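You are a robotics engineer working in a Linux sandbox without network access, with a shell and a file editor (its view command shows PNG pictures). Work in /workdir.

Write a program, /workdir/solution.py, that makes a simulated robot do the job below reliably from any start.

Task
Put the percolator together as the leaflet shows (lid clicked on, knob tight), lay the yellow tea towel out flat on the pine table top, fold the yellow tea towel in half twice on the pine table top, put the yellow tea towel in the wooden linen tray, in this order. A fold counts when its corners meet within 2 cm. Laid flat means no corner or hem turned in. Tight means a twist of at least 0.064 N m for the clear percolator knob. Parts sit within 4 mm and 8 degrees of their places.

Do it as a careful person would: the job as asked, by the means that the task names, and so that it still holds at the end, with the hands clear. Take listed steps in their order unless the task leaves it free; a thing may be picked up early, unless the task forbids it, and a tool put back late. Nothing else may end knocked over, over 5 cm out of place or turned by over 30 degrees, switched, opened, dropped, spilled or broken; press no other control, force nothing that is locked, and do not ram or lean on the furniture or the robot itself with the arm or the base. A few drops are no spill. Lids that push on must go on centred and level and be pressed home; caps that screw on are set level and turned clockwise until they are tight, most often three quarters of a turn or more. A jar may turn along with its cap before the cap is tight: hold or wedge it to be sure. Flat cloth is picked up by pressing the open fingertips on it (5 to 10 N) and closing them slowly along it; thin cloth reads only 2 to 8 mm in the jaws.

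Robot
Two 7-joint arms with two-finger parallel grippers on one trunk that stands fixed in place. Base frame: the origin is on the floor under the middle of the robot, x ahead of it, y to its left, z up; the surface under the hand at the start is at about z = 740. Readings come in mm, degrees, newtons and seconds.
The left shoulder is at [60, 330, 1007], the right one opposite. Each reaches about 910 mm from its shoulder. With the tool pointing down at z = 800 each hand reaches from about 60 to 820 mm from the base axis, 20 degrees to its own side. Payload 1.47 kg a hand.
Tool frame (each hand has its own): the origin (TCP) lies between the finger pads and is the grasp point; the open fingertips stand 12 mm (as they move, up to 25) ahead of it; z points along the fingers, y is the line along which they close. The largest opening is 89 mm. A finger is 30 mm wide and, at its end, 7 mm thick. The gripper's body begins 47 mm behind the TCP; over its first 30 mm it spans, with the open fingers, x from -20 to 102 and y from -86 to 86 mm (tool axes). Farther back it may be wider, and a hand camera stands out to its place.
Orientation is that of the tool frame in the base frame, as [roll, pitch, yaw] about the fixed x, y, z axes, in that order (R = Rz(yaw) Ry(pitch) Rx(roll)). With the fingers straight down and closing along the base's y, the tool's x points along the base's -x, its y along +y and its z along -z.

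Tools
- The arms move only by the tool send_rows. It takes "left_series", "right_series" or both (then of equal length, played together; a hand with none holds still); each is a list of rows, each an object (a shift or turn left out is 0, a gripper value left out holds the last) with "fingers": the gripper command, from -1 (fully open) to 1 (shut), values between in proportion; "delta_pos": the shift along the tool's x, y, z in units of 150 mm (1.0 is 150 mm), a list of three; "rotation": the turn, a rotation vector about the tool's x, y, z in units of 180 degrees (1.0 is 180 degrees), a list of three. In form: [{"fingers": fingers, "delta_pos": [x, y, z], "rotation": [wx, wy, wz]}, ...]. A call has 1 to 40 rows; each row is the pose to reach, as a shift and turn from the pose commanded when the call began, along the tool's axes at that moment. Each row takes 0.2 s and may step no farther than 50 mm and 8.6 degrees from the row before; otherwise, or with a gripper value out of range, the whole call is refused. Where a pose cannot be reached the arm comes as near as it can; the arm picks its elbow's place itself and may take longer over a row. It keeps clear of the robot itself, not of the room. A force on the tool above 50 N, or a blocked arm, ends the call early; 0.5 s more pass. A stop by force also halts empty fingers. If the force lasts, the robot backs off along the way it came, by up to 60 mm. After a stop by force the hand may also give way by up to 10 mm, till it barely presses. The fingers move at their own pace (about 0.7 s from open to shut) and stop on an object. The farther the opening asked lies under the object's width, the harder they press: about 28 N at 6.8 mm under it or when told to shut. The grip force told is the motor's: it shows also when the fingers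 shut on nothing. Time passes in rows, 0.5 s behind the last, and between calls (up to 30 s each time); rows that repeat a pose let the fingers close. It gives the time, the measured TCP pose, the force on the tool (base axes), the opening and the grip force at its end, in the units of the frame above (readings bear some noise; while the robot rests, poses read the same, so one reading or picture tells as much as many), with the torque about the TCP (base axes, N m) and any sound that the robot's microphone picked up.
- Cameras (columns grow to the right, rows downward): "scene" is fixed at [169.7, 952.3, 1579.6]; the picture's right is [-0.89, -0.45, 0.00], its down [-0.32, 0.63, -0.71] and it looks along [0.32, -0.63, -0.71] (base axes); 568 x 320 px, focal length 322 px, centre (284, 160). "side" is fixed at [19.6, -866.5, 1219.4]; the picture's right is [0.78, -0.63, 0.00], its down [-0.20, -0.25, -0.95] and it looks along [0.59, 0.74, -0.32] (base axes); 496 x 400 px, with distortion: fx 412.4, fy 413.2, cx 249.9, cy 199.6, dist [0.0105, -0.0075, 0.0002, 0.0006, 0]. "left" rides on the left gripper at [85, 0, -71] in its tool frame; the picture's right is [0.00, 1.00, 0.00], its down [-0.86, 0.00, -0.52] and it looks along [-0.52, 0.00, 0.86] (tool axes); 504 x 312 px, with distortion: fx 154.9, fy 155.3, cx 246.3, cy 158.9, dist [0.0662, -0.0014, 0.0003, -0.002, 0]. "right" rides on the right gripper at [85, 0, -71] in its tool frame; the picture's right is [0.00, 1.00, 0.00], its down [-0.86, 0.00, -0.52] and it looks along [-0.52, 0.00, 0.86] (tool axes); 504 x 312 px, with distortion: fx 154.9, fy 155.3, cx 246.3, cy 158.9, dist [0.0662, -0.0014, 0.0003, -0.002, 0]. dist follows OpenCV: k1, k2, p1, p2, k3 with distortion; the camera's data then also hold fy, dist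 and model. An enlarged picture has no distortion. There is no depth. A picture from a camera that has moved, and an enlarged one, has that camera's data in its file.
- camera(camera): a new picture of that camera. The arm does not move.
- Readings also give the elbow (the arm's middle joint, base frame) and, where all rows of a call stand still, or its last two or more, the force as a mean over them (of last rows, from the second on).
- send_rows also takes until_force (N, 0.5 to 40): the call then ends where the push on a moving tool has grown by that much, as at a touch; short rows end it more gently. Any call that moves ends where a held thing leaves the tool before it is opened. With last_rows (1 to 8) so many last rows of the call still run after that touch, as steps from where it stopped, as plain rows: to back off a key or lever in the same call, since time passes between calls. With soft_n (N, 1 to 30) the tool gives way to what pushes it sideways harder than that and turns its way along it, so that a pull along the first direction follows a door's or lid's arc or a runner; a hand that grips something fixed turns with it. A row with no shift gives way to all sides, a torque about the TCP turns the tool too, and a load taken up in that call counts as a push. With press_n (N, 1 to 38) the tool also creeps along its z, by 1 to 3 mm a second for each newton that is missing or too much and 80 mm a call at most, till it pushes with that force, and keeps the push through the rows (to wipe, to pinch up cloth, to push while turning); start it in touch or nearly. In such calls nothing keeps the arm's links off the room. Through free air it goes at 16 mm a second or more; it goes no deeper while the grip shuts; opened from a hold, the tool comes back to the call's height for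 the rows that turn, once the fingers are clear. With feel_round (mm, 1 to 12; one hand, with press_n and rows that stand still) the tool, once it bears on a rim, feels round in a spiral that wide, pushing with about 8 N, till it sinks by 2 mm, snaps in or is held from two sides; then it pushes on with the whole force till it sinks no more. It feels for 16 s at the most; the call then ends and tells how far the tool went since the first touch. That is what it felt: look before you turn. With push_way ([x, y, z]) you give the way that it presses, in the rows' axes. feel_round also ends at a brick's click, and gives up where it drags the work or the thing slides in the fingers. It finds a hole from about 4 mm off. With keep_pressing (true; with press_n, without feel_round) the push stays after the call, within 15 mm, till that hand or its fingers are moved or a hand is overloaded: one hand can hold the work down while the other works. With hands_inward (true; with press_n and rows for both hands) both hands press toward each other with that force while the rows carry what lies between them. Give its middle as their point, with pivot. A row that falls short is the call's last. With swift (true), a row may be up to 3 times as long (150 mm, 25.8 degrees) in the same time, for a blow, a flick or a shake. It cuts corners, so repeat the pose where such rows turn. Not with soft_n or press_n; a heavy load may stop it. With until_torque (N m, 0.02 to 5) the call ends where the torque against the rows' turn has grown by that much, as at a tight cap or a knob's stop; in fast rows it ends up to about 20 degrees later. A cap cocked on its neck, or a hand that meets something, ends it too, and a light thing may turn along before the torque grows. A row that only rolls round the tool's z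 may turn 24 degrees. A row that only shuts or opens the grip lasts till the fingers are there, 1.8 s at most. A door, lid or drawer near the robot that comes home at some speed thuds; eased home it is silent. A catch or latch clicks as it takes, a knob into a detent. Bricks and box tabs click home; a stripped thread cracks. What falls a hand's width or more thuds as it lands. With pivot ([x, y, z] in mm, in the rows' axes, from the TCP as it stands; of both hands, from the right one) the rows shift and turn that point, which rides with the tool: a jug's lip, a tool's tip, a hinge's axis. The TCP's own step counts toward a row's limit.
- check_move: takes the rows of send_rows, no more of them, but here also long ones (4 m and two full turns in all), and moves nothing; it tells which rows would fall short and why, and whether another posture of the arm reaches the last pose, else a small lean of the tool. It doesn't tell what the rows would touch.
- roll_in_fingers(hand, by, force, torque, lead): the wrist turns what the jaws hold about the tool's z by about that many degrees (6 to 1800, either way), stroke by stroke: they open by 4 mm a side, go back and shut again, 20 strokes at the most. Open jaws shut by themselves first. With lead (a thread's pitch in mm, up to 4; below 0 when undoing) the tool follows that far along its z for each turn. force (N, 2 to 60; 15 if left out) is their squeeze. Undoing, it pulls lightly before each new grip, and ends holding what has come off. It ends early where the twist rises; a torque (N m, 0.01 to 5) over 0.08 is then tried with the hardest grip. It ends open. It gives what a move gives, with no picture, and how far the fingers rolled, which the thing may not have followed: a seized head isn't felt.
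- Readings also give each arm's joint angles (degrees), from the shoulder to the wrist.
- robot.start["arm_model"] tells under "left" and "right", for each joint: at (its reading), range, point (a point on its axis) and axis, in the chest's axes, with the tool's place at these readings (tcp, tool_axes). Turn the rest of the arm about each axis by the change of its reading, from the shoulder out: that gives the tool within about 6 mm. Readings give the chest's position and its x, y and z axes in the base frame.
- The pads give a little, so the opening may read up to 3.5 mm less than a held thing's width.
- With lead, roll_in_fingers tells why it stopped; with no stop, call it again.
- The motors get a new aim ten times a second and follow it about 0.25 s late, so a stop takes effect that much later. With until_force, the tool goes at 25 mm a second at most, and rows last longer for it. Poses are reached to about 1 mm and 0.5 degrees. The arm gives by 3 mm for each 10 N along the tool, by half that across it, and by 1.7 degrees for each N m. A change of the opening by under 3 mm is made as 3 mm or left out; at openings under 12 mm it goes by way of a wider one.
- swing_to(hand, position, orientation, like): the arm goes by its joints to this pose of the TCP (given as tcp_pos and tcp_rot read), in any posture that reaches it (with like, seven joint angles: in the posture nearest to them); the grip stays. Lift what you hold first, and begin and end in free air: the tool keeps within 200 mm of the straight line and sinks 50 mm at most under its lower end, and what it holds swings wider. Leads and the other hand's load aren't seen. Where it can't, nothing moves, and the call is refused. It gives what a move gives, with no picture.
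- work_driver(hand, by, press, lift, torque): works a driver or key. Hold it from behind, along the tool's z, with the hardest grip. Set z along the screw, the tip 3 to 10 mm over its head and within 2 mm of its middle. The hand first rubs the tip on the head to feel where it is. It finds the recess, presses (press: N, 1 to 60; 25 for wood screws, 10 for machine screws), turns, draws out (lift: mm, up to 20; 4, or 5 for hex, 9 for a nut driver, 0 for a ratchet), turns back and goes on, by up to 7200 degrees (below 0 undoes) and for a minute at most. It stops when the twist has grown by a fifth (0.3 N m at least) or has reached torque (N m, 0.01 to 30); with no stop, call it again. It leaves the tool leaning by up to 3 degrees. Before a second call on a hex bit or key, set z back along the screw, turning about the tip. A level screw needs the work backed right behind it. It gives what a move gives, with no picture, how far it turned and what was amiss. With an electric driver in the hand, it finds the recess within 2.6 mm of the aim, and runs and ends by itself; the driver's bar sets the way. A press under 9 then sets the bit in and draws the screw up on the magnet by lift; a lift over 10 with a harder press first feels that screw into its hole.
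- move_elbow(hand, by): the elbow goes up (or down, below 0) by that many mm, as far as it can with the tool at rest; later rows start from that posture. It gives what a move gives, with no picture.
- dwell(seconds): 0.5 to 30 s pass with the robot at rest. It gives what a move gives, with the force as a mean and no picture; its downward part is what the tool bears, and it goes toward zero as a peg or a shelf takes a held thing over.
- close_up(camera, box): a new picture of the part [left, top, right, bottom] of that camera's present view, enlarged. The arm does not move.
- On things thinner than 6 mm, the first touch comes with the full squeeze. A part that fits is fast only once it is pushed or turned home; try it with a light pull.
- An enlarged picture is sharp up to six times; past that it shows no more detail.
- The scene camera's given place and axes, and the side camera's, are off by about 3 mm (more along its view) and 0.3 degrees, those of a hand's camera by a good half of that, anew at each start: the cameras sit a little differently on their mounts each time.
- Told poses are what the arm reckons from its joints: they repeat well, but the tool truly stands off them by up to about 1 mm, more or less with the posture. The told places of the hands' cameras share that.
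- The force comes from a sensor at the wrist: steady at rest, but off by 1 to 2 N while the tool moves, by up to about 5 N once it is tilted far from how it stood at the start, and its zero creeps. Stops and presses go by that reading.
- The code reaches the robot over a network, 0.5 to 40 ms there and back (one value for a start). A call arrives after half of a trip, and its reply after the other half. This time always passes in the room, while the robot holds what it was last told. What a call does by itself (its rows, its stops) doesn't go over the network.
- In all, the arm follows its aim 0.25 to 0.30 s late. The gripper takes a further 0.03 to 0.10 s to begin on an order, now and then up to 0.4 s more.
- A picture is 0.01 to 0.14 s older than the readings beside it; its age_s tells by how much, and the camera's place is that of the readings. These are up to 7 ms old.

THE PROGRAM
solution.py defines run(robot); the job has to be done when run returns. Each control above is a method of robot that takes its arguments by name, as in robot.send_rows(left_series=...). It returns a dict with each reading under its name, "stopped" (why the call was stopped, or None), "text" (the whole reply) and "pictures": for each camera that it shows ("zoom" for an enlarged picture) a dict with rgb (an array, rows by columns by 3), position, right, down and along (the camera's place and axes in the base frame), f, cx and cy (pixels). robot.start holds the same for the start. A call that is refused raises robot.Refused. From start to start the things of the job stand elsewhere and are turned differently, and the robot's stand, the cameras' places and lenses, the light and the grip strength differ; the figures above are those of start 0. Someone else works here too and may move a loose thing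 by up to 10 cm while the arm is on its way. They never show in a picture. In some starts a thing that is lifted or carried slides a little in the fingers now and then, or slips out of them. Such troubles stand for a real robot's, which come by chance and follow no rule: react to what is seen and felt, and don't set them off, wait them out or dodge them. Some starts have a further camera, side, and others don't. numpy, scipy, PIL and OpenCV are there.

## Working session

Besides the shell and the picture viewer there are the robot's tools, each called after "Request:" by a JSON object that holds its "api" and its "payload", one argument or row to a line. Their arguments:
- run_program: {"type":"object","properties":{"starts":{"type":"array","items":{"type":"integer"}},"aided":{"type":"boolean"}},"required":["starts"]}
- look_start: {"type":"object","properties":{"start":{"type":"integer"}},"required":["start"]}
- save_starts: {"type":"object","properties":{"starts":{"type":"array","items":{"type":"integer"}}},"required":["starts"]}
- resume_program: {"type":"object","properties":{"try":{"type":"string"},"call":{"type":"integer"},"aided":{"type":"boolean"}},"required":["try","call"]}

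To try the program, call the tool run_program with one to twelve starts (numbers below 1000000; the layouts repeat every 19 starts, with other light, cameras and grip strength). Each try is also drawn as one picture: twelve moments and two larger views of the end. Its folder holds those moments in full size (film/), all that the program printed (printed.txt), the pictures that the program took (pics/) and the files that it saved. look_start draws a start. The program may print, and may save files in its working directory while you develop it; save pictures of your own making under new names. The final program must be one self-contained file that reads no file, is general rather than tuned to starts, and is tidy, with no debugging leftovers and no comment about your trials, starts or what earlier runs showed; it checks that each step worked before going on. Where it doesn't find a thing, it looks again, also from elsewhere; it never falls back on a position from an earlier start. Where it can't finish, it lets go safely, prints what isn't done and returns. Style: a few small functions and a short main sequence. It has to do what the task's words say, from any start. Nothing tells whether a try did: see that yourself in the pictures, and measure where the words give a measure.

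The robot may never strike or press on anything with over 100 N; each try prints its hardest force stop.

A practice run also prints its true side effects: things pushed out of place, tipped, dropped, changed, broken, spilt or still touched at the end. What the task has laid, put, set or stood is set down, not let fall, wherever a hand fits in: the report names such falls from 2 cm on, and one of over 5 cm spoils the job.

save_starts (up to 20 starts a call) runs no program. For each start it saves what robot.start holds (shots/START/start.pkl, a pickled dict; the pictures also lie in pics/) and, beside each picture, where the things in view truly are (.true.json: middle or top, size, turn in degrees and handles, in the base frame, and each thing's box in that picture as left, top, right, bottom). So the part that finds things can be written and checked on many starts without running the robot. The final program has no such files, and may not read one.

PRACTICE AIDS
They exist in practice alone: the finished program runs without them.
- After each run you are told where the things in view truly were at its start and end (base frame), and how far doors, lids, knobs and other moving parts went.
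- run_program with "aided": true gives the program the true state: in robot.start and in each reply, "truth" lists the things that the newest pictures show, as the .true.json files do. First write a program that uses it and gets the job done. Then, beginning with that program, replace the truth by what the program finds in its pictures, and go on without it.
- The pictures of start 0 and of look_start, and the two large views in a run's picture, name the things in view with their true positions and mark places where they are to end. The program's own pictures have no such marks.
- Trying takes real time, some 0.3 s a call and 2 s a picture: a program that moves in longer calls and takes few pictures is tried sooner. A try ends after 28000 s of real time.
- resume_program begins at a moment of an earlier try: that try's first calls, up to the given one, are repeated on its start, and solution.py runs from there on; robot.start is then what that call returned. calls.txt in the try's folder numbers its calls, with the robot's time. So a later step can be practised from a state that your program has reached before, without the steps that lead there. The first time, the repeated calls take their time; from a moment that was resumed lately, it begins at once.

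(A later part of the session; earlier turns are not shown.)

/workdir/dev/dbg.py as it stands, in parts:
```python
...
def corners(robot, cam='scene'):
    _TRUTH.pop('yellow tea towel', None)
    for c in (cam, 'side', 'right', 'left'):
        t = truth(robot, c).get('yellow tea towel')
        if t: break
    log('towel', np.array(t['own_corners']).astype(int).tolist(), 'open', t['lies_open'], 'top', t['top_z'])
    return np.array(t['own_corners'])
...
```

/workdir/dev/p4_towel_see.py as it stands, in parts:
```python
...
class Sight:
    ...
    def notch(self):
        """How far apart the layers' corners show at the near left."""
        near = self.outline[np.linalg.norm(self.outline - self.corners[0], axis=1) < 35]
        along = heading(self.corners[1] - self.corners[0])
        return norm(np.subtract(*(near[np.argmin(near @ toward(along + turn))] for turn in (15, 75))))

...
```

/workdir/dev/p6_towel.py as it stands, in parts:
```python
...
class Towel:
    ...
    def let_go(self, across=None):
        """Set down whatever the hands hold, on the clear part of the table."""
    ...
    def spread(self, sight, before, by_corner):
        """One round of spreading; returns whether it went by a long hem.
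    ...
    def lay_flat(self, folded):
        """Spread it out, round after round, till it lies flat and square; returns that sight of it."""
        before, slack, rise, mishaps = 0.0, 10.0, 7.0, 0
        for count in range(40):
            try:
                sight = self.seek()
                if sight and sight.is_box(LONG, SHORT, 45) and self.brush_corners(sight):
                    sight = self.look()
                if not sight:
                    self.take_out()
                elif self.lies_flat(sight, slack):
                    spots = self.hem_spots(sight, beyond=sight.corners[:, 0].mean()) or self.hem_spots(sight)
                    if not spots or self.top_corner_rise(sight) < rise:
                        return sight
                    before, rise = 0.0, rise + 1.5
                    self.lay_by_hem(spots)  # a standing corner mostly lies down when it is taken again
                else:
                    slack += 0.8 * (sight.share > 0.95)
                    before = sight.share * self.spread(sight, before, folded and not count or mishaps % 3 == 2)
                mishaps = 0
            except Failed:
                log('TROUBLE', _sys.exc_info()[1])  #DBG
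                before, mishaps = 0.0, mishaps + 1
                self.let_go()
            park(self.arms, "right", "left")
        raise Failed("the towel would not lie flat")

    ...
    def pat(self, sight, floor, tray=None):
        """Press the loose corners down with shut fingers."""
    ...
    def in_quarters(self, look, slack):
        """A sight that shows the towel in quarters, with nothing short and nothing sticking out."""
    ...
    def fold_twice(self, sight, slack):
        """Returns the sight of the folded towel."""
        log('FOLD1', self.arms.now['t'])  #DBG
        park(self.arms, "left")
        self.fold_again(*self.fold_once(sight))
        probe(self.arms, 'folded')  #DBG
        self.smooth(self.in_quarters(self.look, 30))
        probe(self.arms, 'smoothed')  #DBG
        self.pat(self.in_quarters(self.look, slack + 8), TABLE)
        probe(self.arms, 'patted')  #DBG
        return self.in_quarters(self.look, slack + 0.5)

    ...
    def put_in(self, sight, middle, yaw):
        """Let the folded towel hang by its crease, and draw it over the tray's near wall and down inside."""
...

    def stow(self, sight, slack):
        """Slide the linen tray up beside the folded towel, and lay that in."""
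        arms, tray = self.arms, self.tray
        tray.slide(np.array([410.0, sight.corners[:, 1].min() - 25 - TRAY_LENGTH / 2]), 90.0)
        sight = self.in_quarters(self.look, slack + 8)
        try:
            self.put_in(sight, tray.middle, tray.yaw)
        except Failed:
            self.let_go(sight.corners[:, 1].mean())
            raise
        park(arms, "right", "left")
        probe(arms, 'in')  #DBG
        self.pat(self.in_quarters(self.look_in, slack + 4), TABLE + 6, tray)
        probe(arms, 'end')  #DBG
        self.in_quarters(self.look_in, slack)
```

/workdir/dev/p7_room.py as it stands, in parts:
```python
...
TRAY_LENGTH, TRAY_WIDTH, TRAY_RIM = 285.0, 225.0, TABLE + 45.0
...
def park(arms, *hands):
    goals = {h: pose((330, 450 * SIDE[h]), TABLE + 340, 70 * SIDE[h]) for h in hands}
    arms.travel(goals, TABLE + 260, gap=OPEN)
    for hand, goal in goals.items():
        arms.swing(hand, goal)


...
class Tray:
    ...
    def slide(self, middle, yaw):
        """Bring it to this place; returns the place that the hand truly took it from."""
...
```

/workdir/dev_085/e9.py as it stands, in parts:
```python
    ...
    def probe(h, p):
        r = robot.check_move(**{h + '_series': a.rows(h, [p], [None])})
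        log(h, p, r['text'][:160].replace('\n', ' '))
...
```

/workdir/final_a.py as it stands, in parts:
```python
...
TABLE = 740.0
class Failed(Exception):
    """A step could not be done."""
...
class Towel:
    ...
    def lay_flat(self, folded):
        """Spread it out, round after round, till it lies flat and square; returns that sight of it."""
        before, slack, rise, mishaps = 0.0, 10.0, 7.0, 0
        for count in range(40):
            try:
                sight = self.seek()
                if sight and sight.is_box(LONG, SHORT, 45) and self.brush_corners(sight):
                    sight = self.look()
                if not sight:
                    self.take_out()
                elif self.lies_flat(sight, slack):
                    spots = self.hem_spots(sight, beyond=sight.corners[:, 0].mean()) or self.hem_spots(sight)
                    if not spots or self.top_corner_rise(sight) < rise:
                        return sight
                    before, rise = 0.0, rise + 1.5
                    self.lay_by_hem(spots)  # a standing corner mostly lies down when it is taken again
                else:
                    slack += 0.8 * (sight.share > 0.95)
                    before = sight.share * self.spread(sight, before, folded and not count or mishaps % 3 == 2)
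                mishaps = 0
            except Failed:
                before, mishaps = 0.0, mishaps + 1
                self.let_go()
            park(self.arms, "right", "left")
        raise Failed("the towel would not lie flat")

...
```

```bash
cd /workdir && sed -n 270,305p dev/p6_towel.py; cat dev/p7_room.py; cat dev/t47.py; cat dev/t51.py
```

```text
    def take_out(self):
        """Draw the towel out of the linen tray."""
        park(self.arms, "left")
        view, middle = self.tray.find(), self.tray.middle
        plan = Plan([view], middle - 175, middle + 175, TABLE + 12)
        cloth = plan.xy[towel_mask(plan, plan.seen) & (np.linalg.norm(plan.xy - middle, axis=2) < 100)]
        if len(cloth) < 2000:
            raise Failed("the towel was not found")
        spot = level_spot(middle + np.clip(cloth.mean(0) - middle, -55, 55), 0.0, 50.0)
        self.lay_by_diagonal(self.facing("right", spot._replace(pose=raised(spot.pose, 10)), 0.0), lift=300.0)

    def seek(self):
        """The towel on the table, or None if it doesn't show from any side."""
        for across in (0.0, 120.0):
            with contextlib.suppress(Failed):
                return self.look(across)

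    def lies_flat(self, sight, slack):
        ends = sight.corners[:, 1]
        return (sight.is_box(LONG, SHORT - 3, slack + 2) and sight.hems_show(slack + 3) and sight.missing.max() < slack
                and self.low[1] + 20 < ends.min() and ends.max() < self.high[1] - 15)

    def top_corner_rise(self, sight):
        """How high the far right corner stands, which the folds will leave on top."""
        arms, corner, (_, way, inward) = self.arms, sight.corners[2], sight.hems()[1]
        back = toward(heading(inward) + 15)
        park(arms, "left")
        arms.travel({"right": pose(corner + 150 * back, TABLE + 85, heading(back) - 180, -25 * back)},
                    TABLE + 200, gap=OPEN)
        rise = rise_of(arms.picture("right", patch(corner - [130, 90], corner + [60, 70], TABLE)), corner, way)
        log('RISE', round(rise, 1))  #DBG
        park(arms, "right")
        return rise

    def brush_corners(self, sight):
# ---------------------------------------------------------------- making room

TRAY_LENGTH, TRAY_WIDTH, TRAY_RIM = 285.0, 225.0, TABLE + 45.0


def rectangle(length, width):
    """A closed line that runs clockwise."""
    return np.array([[1, 1], [1, -1], [-1, -1], [-1, 1], [1, 1]]) * [length / 2, width / 2]


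def placed(points, middle, yaw):
    return middle + points @ np.array([toward(yaw), toward(yaw + 90)])


def best_match(plan, tone, lines, yaws):
    """Where lines with the higher tone on their left suit the plan best: (score up to 1, middle, yaw)."""
    slope = np.array(np.gradient(cv2.GaussianBlur(tone, (0, 0), 0.8)))
    slope *= morph(plan.seen, cv2.MORPH_ERODE, 3) / (np.hypot(*slope) + 0.03)
    edges = [edge for line in lines for edge in zip(line, line[1:])]
    points = np.concatenate([np.linspace(a, b, int(norm(b - a))) for a, b in edges]) / plan.cell
    normals = np.concatenate([[toward(heading(b - a) + 90)] * int(norm(b - a)) for a, b in edges])
    margin = int(np.linalg.norm(points, axis=1).max()) + 1
    found = []
    for yaw in yaws:
        stencil = np.zeros((2 * margin + 1, 2 * margin + 1, 2), np.float32)
        cells = np.rint(placed(points, margin, yaw)).astype(int)
        np.add.at(stencil, tuple(cells.T), placed(normals, 0, yaw) / len(points))
        scores = sum(cv2.filter2D(slope[k], -1, stencil[..., k], borderType=cv2.BORDER_CONSTANT) for k in (0, 1))
        found.append((scores.max(), plan.xy.reshape(-1, 2)[scores.argmax()], yaw))
    return max(found, key=lambda match: match[0])


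def steepest(plan, axis):
    """Where the pine's warm colour sets in along x (axis 0) or y (axis 1)."""
    tone = lab_of(plan.rgb)[..., 1:].sum(-1)
    across = np.ma.median(np.ma.array(tone, mask=~plan.seen), axis=1 - axis).filled(np.nan)
    pine = np.roll(across, -5) > 0.7 * np.nanpercentile(across, 90) + 0.3 * np.nanmin(across)
    rise = pine * np.nan_to_num(ndimage.gaussian_filter1d(across, 1.5, order=1, mode="nearest"))
    if rise.max() < 1.2:
        raise Failed("the table's edge was not found")
    log('   edge', axis, round(rise.max(), 1))  #DBG
    return plan.low[axis] + plan.cell * rise.argmax()


def see_table(view):
    """The table's front and right edges, and the draining tray's right end."""
    front = steepest(Plan([view], (140, -350), (340, 150), TABLE, 2.0), 0) + 4
    right = steepest(Plan([view], (front + 420, -650), (front + 560, -300), TABLE, 2.0), 1)
    plan = Plan([view], (front, right + 200), (front + 400, 480), TABLE + 8, 2.0)
    _, red, yellow = np.moveaxis(lab_of(plan.rgb), -1, 0)
    teal = largest(morph((red < -7) & (yellow < 18), cv2.MORPH_OPEN, 3))
    if teal.sum() < 1500:
        raise Failed("the draining tray was not found")
    return front, right, plan.xy[teal][:, 1].min()


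def see_leaflet(view):
    """The middle of the leaflet's foot, and how far its nearer end stands out before that."""
    plan = Plan([view], (480, -400), (800, 450), TABLE, 2.0)
    score, foot, yaw = best_match(plan, paleness(plan.rgb), [np.array([[0, 210], [0, -210]])], np.arange(-25.0, 25.0))
    log('   leaflet', round(score, 2), foot, yaw)  #DBG
    if score < 0.4:
        raise Failed("the leaflet was not found")
    return foot, 210 * abs(toward(yaw)[1])


def see_tray(view, low, high, yaw=0.0):
    """The linen tray's rim is darker than the table, and the walls inside are darker again."""
    plan = Plan([view], low, high, TRAY_RIM, 2.0)
    lines = [rectangle(TRAY_LENGTH - less, TRAY_WIDTH - less) for less in (9, 21)]
    tone = np.log(plan.rgb.mean(-1, dtype=np.float32) + 25)
    return best_match(plan, tone, lines, round(yaw) + np.arange(-60.0, 60.0))


def park(arms, *hands):
    goals = {h: pose((330, 450 * SIDE[h]), TABLE + 340, 70 * SIDE[h]) for h in hands}
    arms.travel(goals, TABLE + 260, gap=OPEN)
    for hand, goal in goals.items():
        arms.swing(hand, goal)


def survey(arms, see):
    """Look over the whole table, from one place after another till `see` finds what it seeks."""
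    def look(stand):
        arms.travel({"left": pose(stand, TABLE + 400, 0, (-10, 0))}, TABLE + 260, gap=OPEN)
        return see(arms.picture("left", patch((140, -650), (780, 480), TABLE)))

    stands = itertools.cycle(((400, 0), (370, 90), (440, -40), (350, 20)))
    return persist(lambda: look(next(stands)))


def push_leaflet(arms, wanted):
    """Push the leaflet back a little if it stands nearer than wanted; returns where it then begins."""
    def at(x, height):
        return {h: pose((x, foot[1] - 30 + 110 * SIDE[h]), TABLE + 32 + height, 20 * SIDE[h]) for h in HANDS}

    foot, slant = survey(arms, see_leaflet)
    if foot[0] - slant < wanted - 8:
        start, end = foot[0] - 0.7 * slant - 32, np.clip(wanted, foot[0], foot[0] + 38) - 3
        park(arms, "left")
        arms.travel(at(start, 55), TABLE + 210, gap=0)
        touched = arms.move(at(start, 0), speed=25, until_force=3)
        height = arms.place("left")[2] - TABLE - 27 if touched else 0.0
        arms.move(at(start, height))
        arms.move(at(end - 13 + 0.5 * height, height), speed=25, until_force=20)
        arms.move(at(end - 35, 180))
        park(arms, "left", "right")
        foot, slant = survey(arms, see_leaflet)
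    return foot[0] - slant


class Tray:
    """The right hand's work on the linen tray."""

    def __init__(self, arms, near, aside):
        self.arms, self.middle, self.yaw = arms, near, 0.0
        self.aside = aside, 0.0
        self.home = self.slide(*self.aside)

    def find(self):
        """Measure its place from straight above; returns the picture."""
        for shift in ((0, 0), (0, 0), (0, 150), (0, 0), (60, -120), (0, 0)):
            near = self.middle + shift
            out = unit(near - self.arms.shoulder["right"])
            stand = pose(near - 59 * out, TABLE + 310, heading(out) - 180, 18 * out)
            self.arms.travel({"right": stand}, TABLE + 260, gap=OPEN)
            view = self.arms.picture("right", patch(near - 240, near + 240, TRAY_RIM))
            score, middle, yaw = see_tray(view, near - 260, near + 260, self.yaw)
            log('TRAY', round(score, 2), middle, yaw, *[np.r_[middle - t['centre'][:2], yaw - t['yaw'] - 90] for t in self.arms.robot.seen if 'linen tray' in t['name']])  #DBG
            if score > 0.4:
                self.middle, self.yaw = middle, yaw
                if norm(middle - near) < 45:
                    return view
        raise Failed("the linen tray was not found")

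    def off_the_walls(self, xy):
        """The nearest place inside that leaves room for shut fingers."""
        room = np.array([TRAY_LENGTH / 2 - 27, TRAY_WIDTH / 2 - 30])
        return placed(np.clip(placed(xy - self.middle, 0, -self.yaw), -room, room), self.middle, self.yaw)

    def drag(self, middle, yaw):
        """Slide it by its right wall; returns whether the hand had hold of that."""
        arms = self.arms
        start, *way = (pose(xy + (TRAY_WIDTH / 2 - 3) * toward(turn - 90), TRAY_RIM + 6, turn - 180)
                       for xy, turn in zip(np.linspace(self.middle, middle, 7), np.linspace(self.yaw, yaw, 7)))
        arms.travel({"right": raised(start, 32)}, TABLE + 200, gap=28)
        arms.move({"right": start}, speed=25, until_force=5)
        held = arms.place("right")[2] < start[2] + 6
        if held:
            arms.fingers(["right"], 0)
            held = 2 < arms.gap("right") < 10
        say(arms, 'wall', 'right')  #DBG
        if held:
            arms.move({"right": way}, speed=80, spin=25)
            self.middle, self.yaw = middle, yaw
        arms.fingers(["right"], 22)
        arms.move({"right": raised(arms.aim["right"], 60)}, speed=100)
        return held

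    def slide(self, middle, yaw):
        """Bring it to this place; returns the place that the hand truly took it from."""
        holds = []
        for _ in range(6):
            self.find()
            if not any(holds):
                origin = self.middle, self.yaw
            elif not any(holds[:-1]) and norm(self.middle - middle) > 25:
                origin = origin[0] + self.middle - middle, origin[1]
            if norm(self.middle - middle) < 15 and abs(self.yaw - yaw) < 6:
                park(self.arms, "right")
                return origin
            holds.append(self.drag(middle, yaw))
        raise Failed("the linen tray could not be slid to its place")


def make_room(arms, pot):
    """Slide the linen tray aside; returns it, and the corners of the part of the table that is then clear."""
    park(arms, "left", "right")
    front, edge, drainer = survey(arms, see_table)
    room_truth(arms, front, edge, drainer)  #DBG
    left = min(drainer, pot[1] - 145)
    right = max(min(left - 590, -355), edge + 66)
    near = survey(arms, lambda view: see_tray(view, (front - 30, edge - 100), (front + 520, drainer)))[1]
    park(arms, "left")
    tray = Tray(arms, near, np.array([front + 180, right - TRAY_WIDTH / 2]))
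    return tray, (front, right), (push_leaflet(arms, max(front + 15, 270) + 372), left)
# t47.py start:n,n,n ... -> plans with outline, grips and reason
import sys,os; sys.path.insert(0,'/workdir/dev')
from off import *
g=ns('p0_head','p1_arms','p2_view','p4_towel_see','p6_towel'); L=[]; g['log']=lambda *a:L.append(a)
class A(g['Arms']):
    def __init__(s): s.shoulder={'left':np.array([60.,330]),'right':np.array([60.,-330])}
Z={114:(264,-336,668,280),115:(220,-336,610,264),118:(264,-414,668,169),123:(214,-438,615,150),124:(214,-432,632,158),121:(218,-434,632,140)}
ims=[]
for a in sys.argv[1:]:
    s,nn=a.split(':'); z=np.array(Z[int(s)],float); T=g['Towel'](A(),None,z[:2],z[2:])
    for n in nn.split(','):
        V=g['View'](loadpic(f'/workdir/runs/093_start{s}/pics/{int(n):03d}_zoom.png'),np.zeros(3))
        P=g['Plan']([V],z[:2]-[20,20],z[2:]+[10,60],742); S=g['Sight'](P,(P.xy>T.low+2).all(-1)&(P.xy[...,0]<T.high[0]-2))
        L.clear(); ok=T.lies_flat(S,10); S.hems_show(10); sp=T.hem_spots(S)
        print(s,n,ok,round(S.share,2),S.corners.round().astype(int).tolist(),[tuple(np.round(x,0).tolist() if isinstance(x,(np.ndarray,float,np.floating)) else x for x in l[(4 if 'box' in l[0] else 1):]) for l in L[:2]],[l[1:] for l in L if l[0]=='HEM'])
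        im=P.rgb.copy(); px=lambda p:tuple(int(v) for v in (p-P.low)[::-1])
        cv2.polylines(im,[np.array([px(p) for p in S.outline])],True,(0,0,255),1)
        for h,q in (sp or {}).items():
            a_,b_=g['toward'](q.pose[3]),g['toward'](q.pose[3]+90)
            for k in(-1,1): cv2.line(im,px(q.pose[:2]+k*b_*q.gap/2-15*a_),px(q.pose[:2]+k*b_*q.gap/2+15*a_),(0,0,0),3)
        im=np.ascontiguousarray(im[::-1,::-1]); cv2.putText(im,f'{s} {n}',(2,20),0,0.7,(255,0,255),2); ims.append(im)
sheet(ims,4,w=450)
import sys,os; sys.path.insert(0,'/workdir/dev')
from off import *
g=ns('p0_head','p1_arms','p2_view','p4_towel_see'); L=[]; g['log']=lambda *a:L.append(a)
ims=[]
for s,n,z in [(124,805,742),(124,822,742),(124,827,742),(124,832,742),(123,966,742),(123,1017,742),(123,1283,742),(114,594,752),(115,679,752),(115,682,752),(118,503,752),(118,506,752)]:
    V=g['View'](loadpic(f'/workdir/runs/093_start{s}/pics/{n:03d}_zoom.png'),np.zeros(3))
    r=np.r_[(V.size/2-V.centre)/V.focal,1]@V.axes; c=V.eye[:2]+r[:2]*(z-V.eye[2])/r[2]
    P=g['Plan']([V],np.floor(c-200),np.floor(c+200),z); S=g['Sight'](P,P.seen); m=np.floor(S.corners.mean(0))
    P=g['Plan']([V],m-[125,150],m+[125,150],z); S=g['Sight'](P,P.seen); L.clear(); S.is_box(217.5,172,12)
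    print(s,n,[np.round(x,0).tolist() if not isinstance(x,str) else x for x in L[0][4:]],S.missing.round(),round(S.notch()))
    im=cv2.resize(P.rgb,None,fx=1.5,fy=1.5); px=lambda p:tuple(int(v) for v in (1.5*(p-P.low+.5))[::-1])
    cv2.polylines(im,[np.array([px(p) for p in S.outline])],True,(0,0,255),1); cv2.polylines(im,[np.array([px(p) for p in S.corners])],True,(255,0,255),1)
    im=np.ascontiguousarray(im[::-1,::-1]); cv2.putText(im,f'{s} {n}',(2,20),0,0.7,(255,0,255),2); ims.append(im)
sheet(ims,4)
```

```bash
cd /workdir && cp -r dev dev_093b 2>/dev/null; python3 - <<'EOF'
p='/workdir/dev/p6_towel.py'; s=open(p).read()
old=s[s.index('    def stow(self, sight, slack):'):]
new='''    def stow(self, sight, slack):
        """Slide the linen tray up beside the folded towel, and lay that in."""
        arms, tray = self.arms, self.tray
        tray.slide(np.array([410.0, sight.corners[:, 1].min() - 25 - TRAY_LENGTH / 2]), 90.0)
        for tries_left in (2, 1, 0):
            sight = self.in_quarters(self.look, slack + 8)
            try:
                self.put_in(sight, tray.middle, tray.yaw)
                break
            except Failed:
                log('TROUBLE', _sys.exc_info()[1])  #DBG
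                self.let_go(sight.corners[:, 1].mean())
                if not tries_left:
                    raise
        park(arms, "right", "left")
        probe(arms, 'in')  #DBG
        self.pat(self.in_quarters(self.look_in, slack + 4), TABLE + 6, tray)
        probe(arms, 'end')  #DBG
        if self.in_quarters(self.look_in, slack).notch() > slack + 8:
            raise Failed("the layers have shifted at the loose corner")
'''
s=s.replace(old,new+'\n')
s=s.replace('''        before, slack, rise, mishaps = 0.0, 10.0, 7.0, 0
        for count in range(40):''','''        before, slack, rise, mishaps, by_hem = 0.0, 10.0, 7.0, 0, 0
        for count in range(70):''')
s=s.replace('''                    before = sight.share * self.spread(sight, before, folded and not count or mishaps % 3 == 2)
''','''                    stuck = folded and not count or mishaps % 3 == 2 or by_hem == 4
                    before = sight.share * self.spread(sight, before, stuck)
                    by_hem = by_hem + 1 if before else 0
''')
s=s.replace("return self.in_quarters(self.look, slack + 0.5)","return self.in_quarters(self.look, slack + 3)")
open(p,'w').write(s)
EOF
diff dev/p6_towel.py dev_093b/p6_towel.py; tail -c 300 dev/p6_towel.py | cat -A | tail -4; tail -c 200 dev_093b/p6_towel.py | cat -A | tail -3; for s in 114 115 116 118 119 120 121 122 123 124 125; do echo -n "$s: "; ls runs/093_start$s/pics | grep zoom.png | sort -n | tail -6 | tr '\n' ' '; echo; done
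```

```text
347,348c347,348
<         before, slack, rise, mishaps, by_hem = 0.0, 10.0, 7.0, 0, 0
<         for count in range(70):
---
>         before, slack, rise, mishaps = 0.0, 10.0, 7.0, 0
>         for count in range(40):
363,365c363
<                     stuck = folded and not count or mishaps % 3 == 2 or by_hem == 4
<                     before = sight.share * self.spread(sight, before, stuck)
<                     by_hem = by_hem + 1 if before else 0
---
>                     before = sight.share * self.spread(sight, before, folded and not count or mishaps % 3 == 2)
473c471
<         return self.in_quarters(self.look, slack + 3)
---
>         return self.in_quarters(self.look, slack + 0.5)
536,545c534,539
<         for tries_left in (2, 1, 0):
<             sight = self.in_quarters(self.look, slack + 8)
<             try:
<                 self.put_in(sight, tray.middle, tray.yaw)
<                 break
<             except Failed:
<                 log('TROUBLE', _sys.exc_info()[1])  #DBG
<                 self.let_go(sight.corners[:, 1].mean())
<                 if not tries_left:
<                     raise
---
>         sight = self.in_quarters(self.look, slack + 8)
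>         try:
>             self.put_in(sight, tray.middle, tray.yaw)
>         except Failed:
>             self.let_go(sight.corners[:, 1].mean())
>             raise
550,552c544
<         if self.in_quarters(self.look_in, slack).notch() > slack + 8:
<             raise Failed("the layers have shifted at the loose corner")
< 
---
>         self.in_quarters(self.look_in, slack)
        probe(arms, 'end')  #DBG$
        if self.in_quarters(self.look_in, slack).notch() > slack + 8:$
            raise Failed("the layers have shifted at the loose corner")$
$
        self.pat(self.in_quarters(self.look_in, slack + 4), TABLE + 6, tray)$
        probe(arms, 'end')  #DBG$
        self.in_quarters(self.look_in, slack)$
114: 1459_zoom.png 1461_zoom.png 1487_zoom.png 1502_zoom.png 1507_zoom.png 1516_zoom.png 
115: 1108_zoom.png 1134_zoom.png 1149_zoom.png 1152_zoom.png 1157_zoom.png 1166_zoom.png 
116: 478_zoom.png 480_zoom.png 507_zoom.png 522_zoom.png 528_zoom.png 537_zoom.png 
118: 875_zoom.png 877_zoom.png 902_zoom.png 918_zoom.png 923_zoom.png 932_zoom.png 
119: 549_zoom.png 551_zoom.png 578_zoom.png 593_zoom.png 599_zoom.png 608_zoom.png 
120: 465_zoom.png 467_zoom.png 494_zoom.png 510_zoom.png 515_zoom.png 524_zoom.png 
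121: 706_zoom.png 708_zoom.png 734_zoom.png 750_zoom.png 755_zoom.png 764_zoom.png 
122: 464_zoom.png 466_zoom.png 492_zoom.png 508_zoom.png 513_zoom.png 523_zoom.png 
123: 2178_zoom.png 2180_zoom.png 2205_zoom.png 2220_zoom.png 2225_zoom.png 2234_zoom.png 
124: 1072_zoom.png 1074_zoom.png 1100_zoom.png 1115_zoom.png 1120_zoom.png 1129_zoom.png 
125: 464_zoom.png 466_zoom.png 493_zoom.png 509_zoom.png 514_zoom.png 523_zoom.png 
```

```bash
cd /workdir && python3 - <<'EOF'
p='/workdir/dev/p6_towel.py'; s=open(p).read()
s=s.replace("before, mishaps = 0.0, mishaps + 1","before, mishaps, by_hem = 0.0, mishaps + 1, 0")
open(p,'w').write(s)
t=open('/workdir/dev/t51.py').read()
a=t.index('[(124,805'); b=t.index(':\n',a)
open('/workdir/dev/t52.py','w').write(t[:a]+'[(s,n,752) for s,n in [(114,1507),(115,1157),(116,528),(118,923),(119,599),(120,515),(121,755),(122,513),(123,2225),(124,1120),(125,514)]]'+t[b:])
EOF
python3 dev/t52.py; ./final.sh; awk 'length>120' solution.py; grep -nE "log\(|probe|DBG|say\(|draw\(|mark\(|Spy|truth" solution.py; python3 -m pyflakes solution.py 2>&1 | head; diff solution.py final_a.py; grep -n "def sheet" -A8 dev/off.py
```

```text
114 1507 [[6.0, -2.0, 3.0, -4.0], 'askew', 8, 'stray', 5.0, 'missing', 7.0] [3. 7. 3. 3.] 12
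115 1157 [[12.0, -8.0, -2.0, 2.0], 'askew', 9, 'stray', 8.0, 'missing', 12.0] [12.  2.  4. 10.] 22
116 528 [[8.0, -6.0, -3.0, -1.0], 'askew', 4, 'stray', 6.0, 'missing', 10.0] [10.  4.  4.  3.] 21
118 923 [[10.0, -1.0, 7.0, 1.0], 'askew', 1, 'stray', 7.0, 'missing', 9.0] [9. 3. 3. 2.] 23
119 599 [[10.0, -2.0, -5.0, 0.0], 'askew', 3, 'stray', 4.0, 'missing', 6.0] [6. 6. 4. 0.] 17
120 515 [[4.0, -1.0, 1.0, -10.0], 'askew', 2, 'stray', 7.0, 'missing', 8.0] [4. 8. 7. 8.] 5
121 755 [[10.0, -4.0, 5.0, -4.0], 'askew', 8, 'stray', 7.0, 'missing', 10.0] [4. 3. 6. 9.] 6
122 513 [[6.0, -4.0, -4.0, -4.0], 'askew', 6, 'stray', 4.0, 'missing', 4.0] [3. 3. 3. 0.] 12
123 2225 [[7.0, -1.0, 3.0, -3.0], 'askew', 2, 'stray', 9.0, 'missing', 10.0] [ 5. 10.  1.  2.] 9
124 1120 [[7.0, -7.0, 1.0, -6.0], 'askew', 8, 'stray', 3.0, 'missing', 3.0] [2. 3. 1. 2.] 6
125 514 [[9.0, -7.0, -2.0, 7.0], 'askew', 3, 'stray', 6.0, 'missing', 10.0] [10.  3.  0.  2.] 18
1536 solution.py
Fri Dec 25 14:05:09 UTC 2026
311:    return np.log(rgb.min(-1).astype(np.float32) + 25.0)
848:    tone = np.log(plan.rgb.mean(-1, dtype=np.float32) + 25)
1513:def withdraw(arms):
1535:        withdraw(arms)
python3.13: No module named pyflakes
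527,532d526
<     def notch(self):
<         """How far apart the layers' corners show at the near left."""
<         near = self.outline[np.linalg.norm(self.outline - self.corners[0], axis=1) < 35]
<         along = heading(self.corners[1] - self.corners[0])
<         return norm(np.subtract(*(near[np.argmin(near @ toward(along + turn))] for turn in (15, 75))))
< 
816,817c810
<     pine = np.roll(across, -5) > 0.7 * np.nanpercentile(across, 90) + 0.3 * np.nanmin(across)
<     rise = pine * np.nan_to_num(ndimage.gaussian_filter1d(across, 1.5, order=1, mode="nearest"))
---
>     rise = np.nan_to_num(ndimage.gaussian_filter1d(across, 1.5, order=1, mode="nearest"))
1297,1298c1290,1291
<         before, slack, rise, mishaps, by_hem = 0.0, 10.0, 7.0, 0, 0
<         for count in range(70):
---
>         before, slack, rise, mishaps = 0.0, 10.0, 7.0, 0
>         for count in range(40):
1313,1315c1306
<                     stuck = folded and not count or mishaps % 3 == 2 or by_hem == 4
<                     before = sight.share * self.spread(sight, before, stuck)
<                     by_hem = by_hem + 1 if before else 0
---
>                     before = sight.share * self.spread(sight, before, folded and not count or mishaps % 3 == 2)
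1318c1309
<                 before, mishaps, by_hem = 0.0, mishaps + 1, 0
---
>                 before, mishaps = 0.0, mishaps + 1
1414c1405
<         return self.in_quarters(self.look, slack + 3)
---
>         return self.in_quarters(self.look, slack + 0.5)
1475,1483c1466,1471
<         for tries_left in (2, 1, 0):
<             sight = self.in_quarters(self.look, slack + 8)
<             try:
<                 self.put_in(sight, tray.middle, tray.yaw)
<                 break
<             except Failed:
<                 self.let_go(sight.corners[:, 1].mean())
<                 if not tries_left:
<                     raise
---
>         sight = self.in_quarters(self.look, slack + 8)
>         try:
>             self.put_in(sight, tray.middle, tray.yaw)
>         except Failed:
>             self.let_go(sight.corners[:, 1].mean())
>             raise
1486,1488c1474
<         if self.in_quarters(self.look_in, slack).notch() > slack + 8:
<             raise Failed("the layers have shifted at the loose corner")
< 
---
>         self.in_quarters(self.look_in, slack)
10:def sheet(ims,cols,out='/workdir/m0.png',w=None):
11-    ims=[cv2.cvtColor(i,cv2.COLOR_GRAY2RGB) if i.ndim==2 else i for i in ims]
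12-    if w: ims=[cv2.resize(i,(w,int(i.shape[0]*w/i.shape[1])),interpolation=cv2.INTER_AREA) for i in ims]
13-    H=max(i.shape[0] for i in ims);W=max(i.shape[1] for i in ims); R=(len(ims)+cols-1)//cols
14-    o=np.zeros((H*R,W*cols,3),np.uint8)
15-    for k,i in enumerate(ims): o[k//cols*H:k//cols*H+i.shape[0],k%cols*W:k%cols*W+i.shape[1]]=i
16-    Image.fromarray(o).save(out)
17-def things(s):
18-    T={}
```

```bash
cd /workdir && cp solution.py final_b.py
```

```text
(no output)
```

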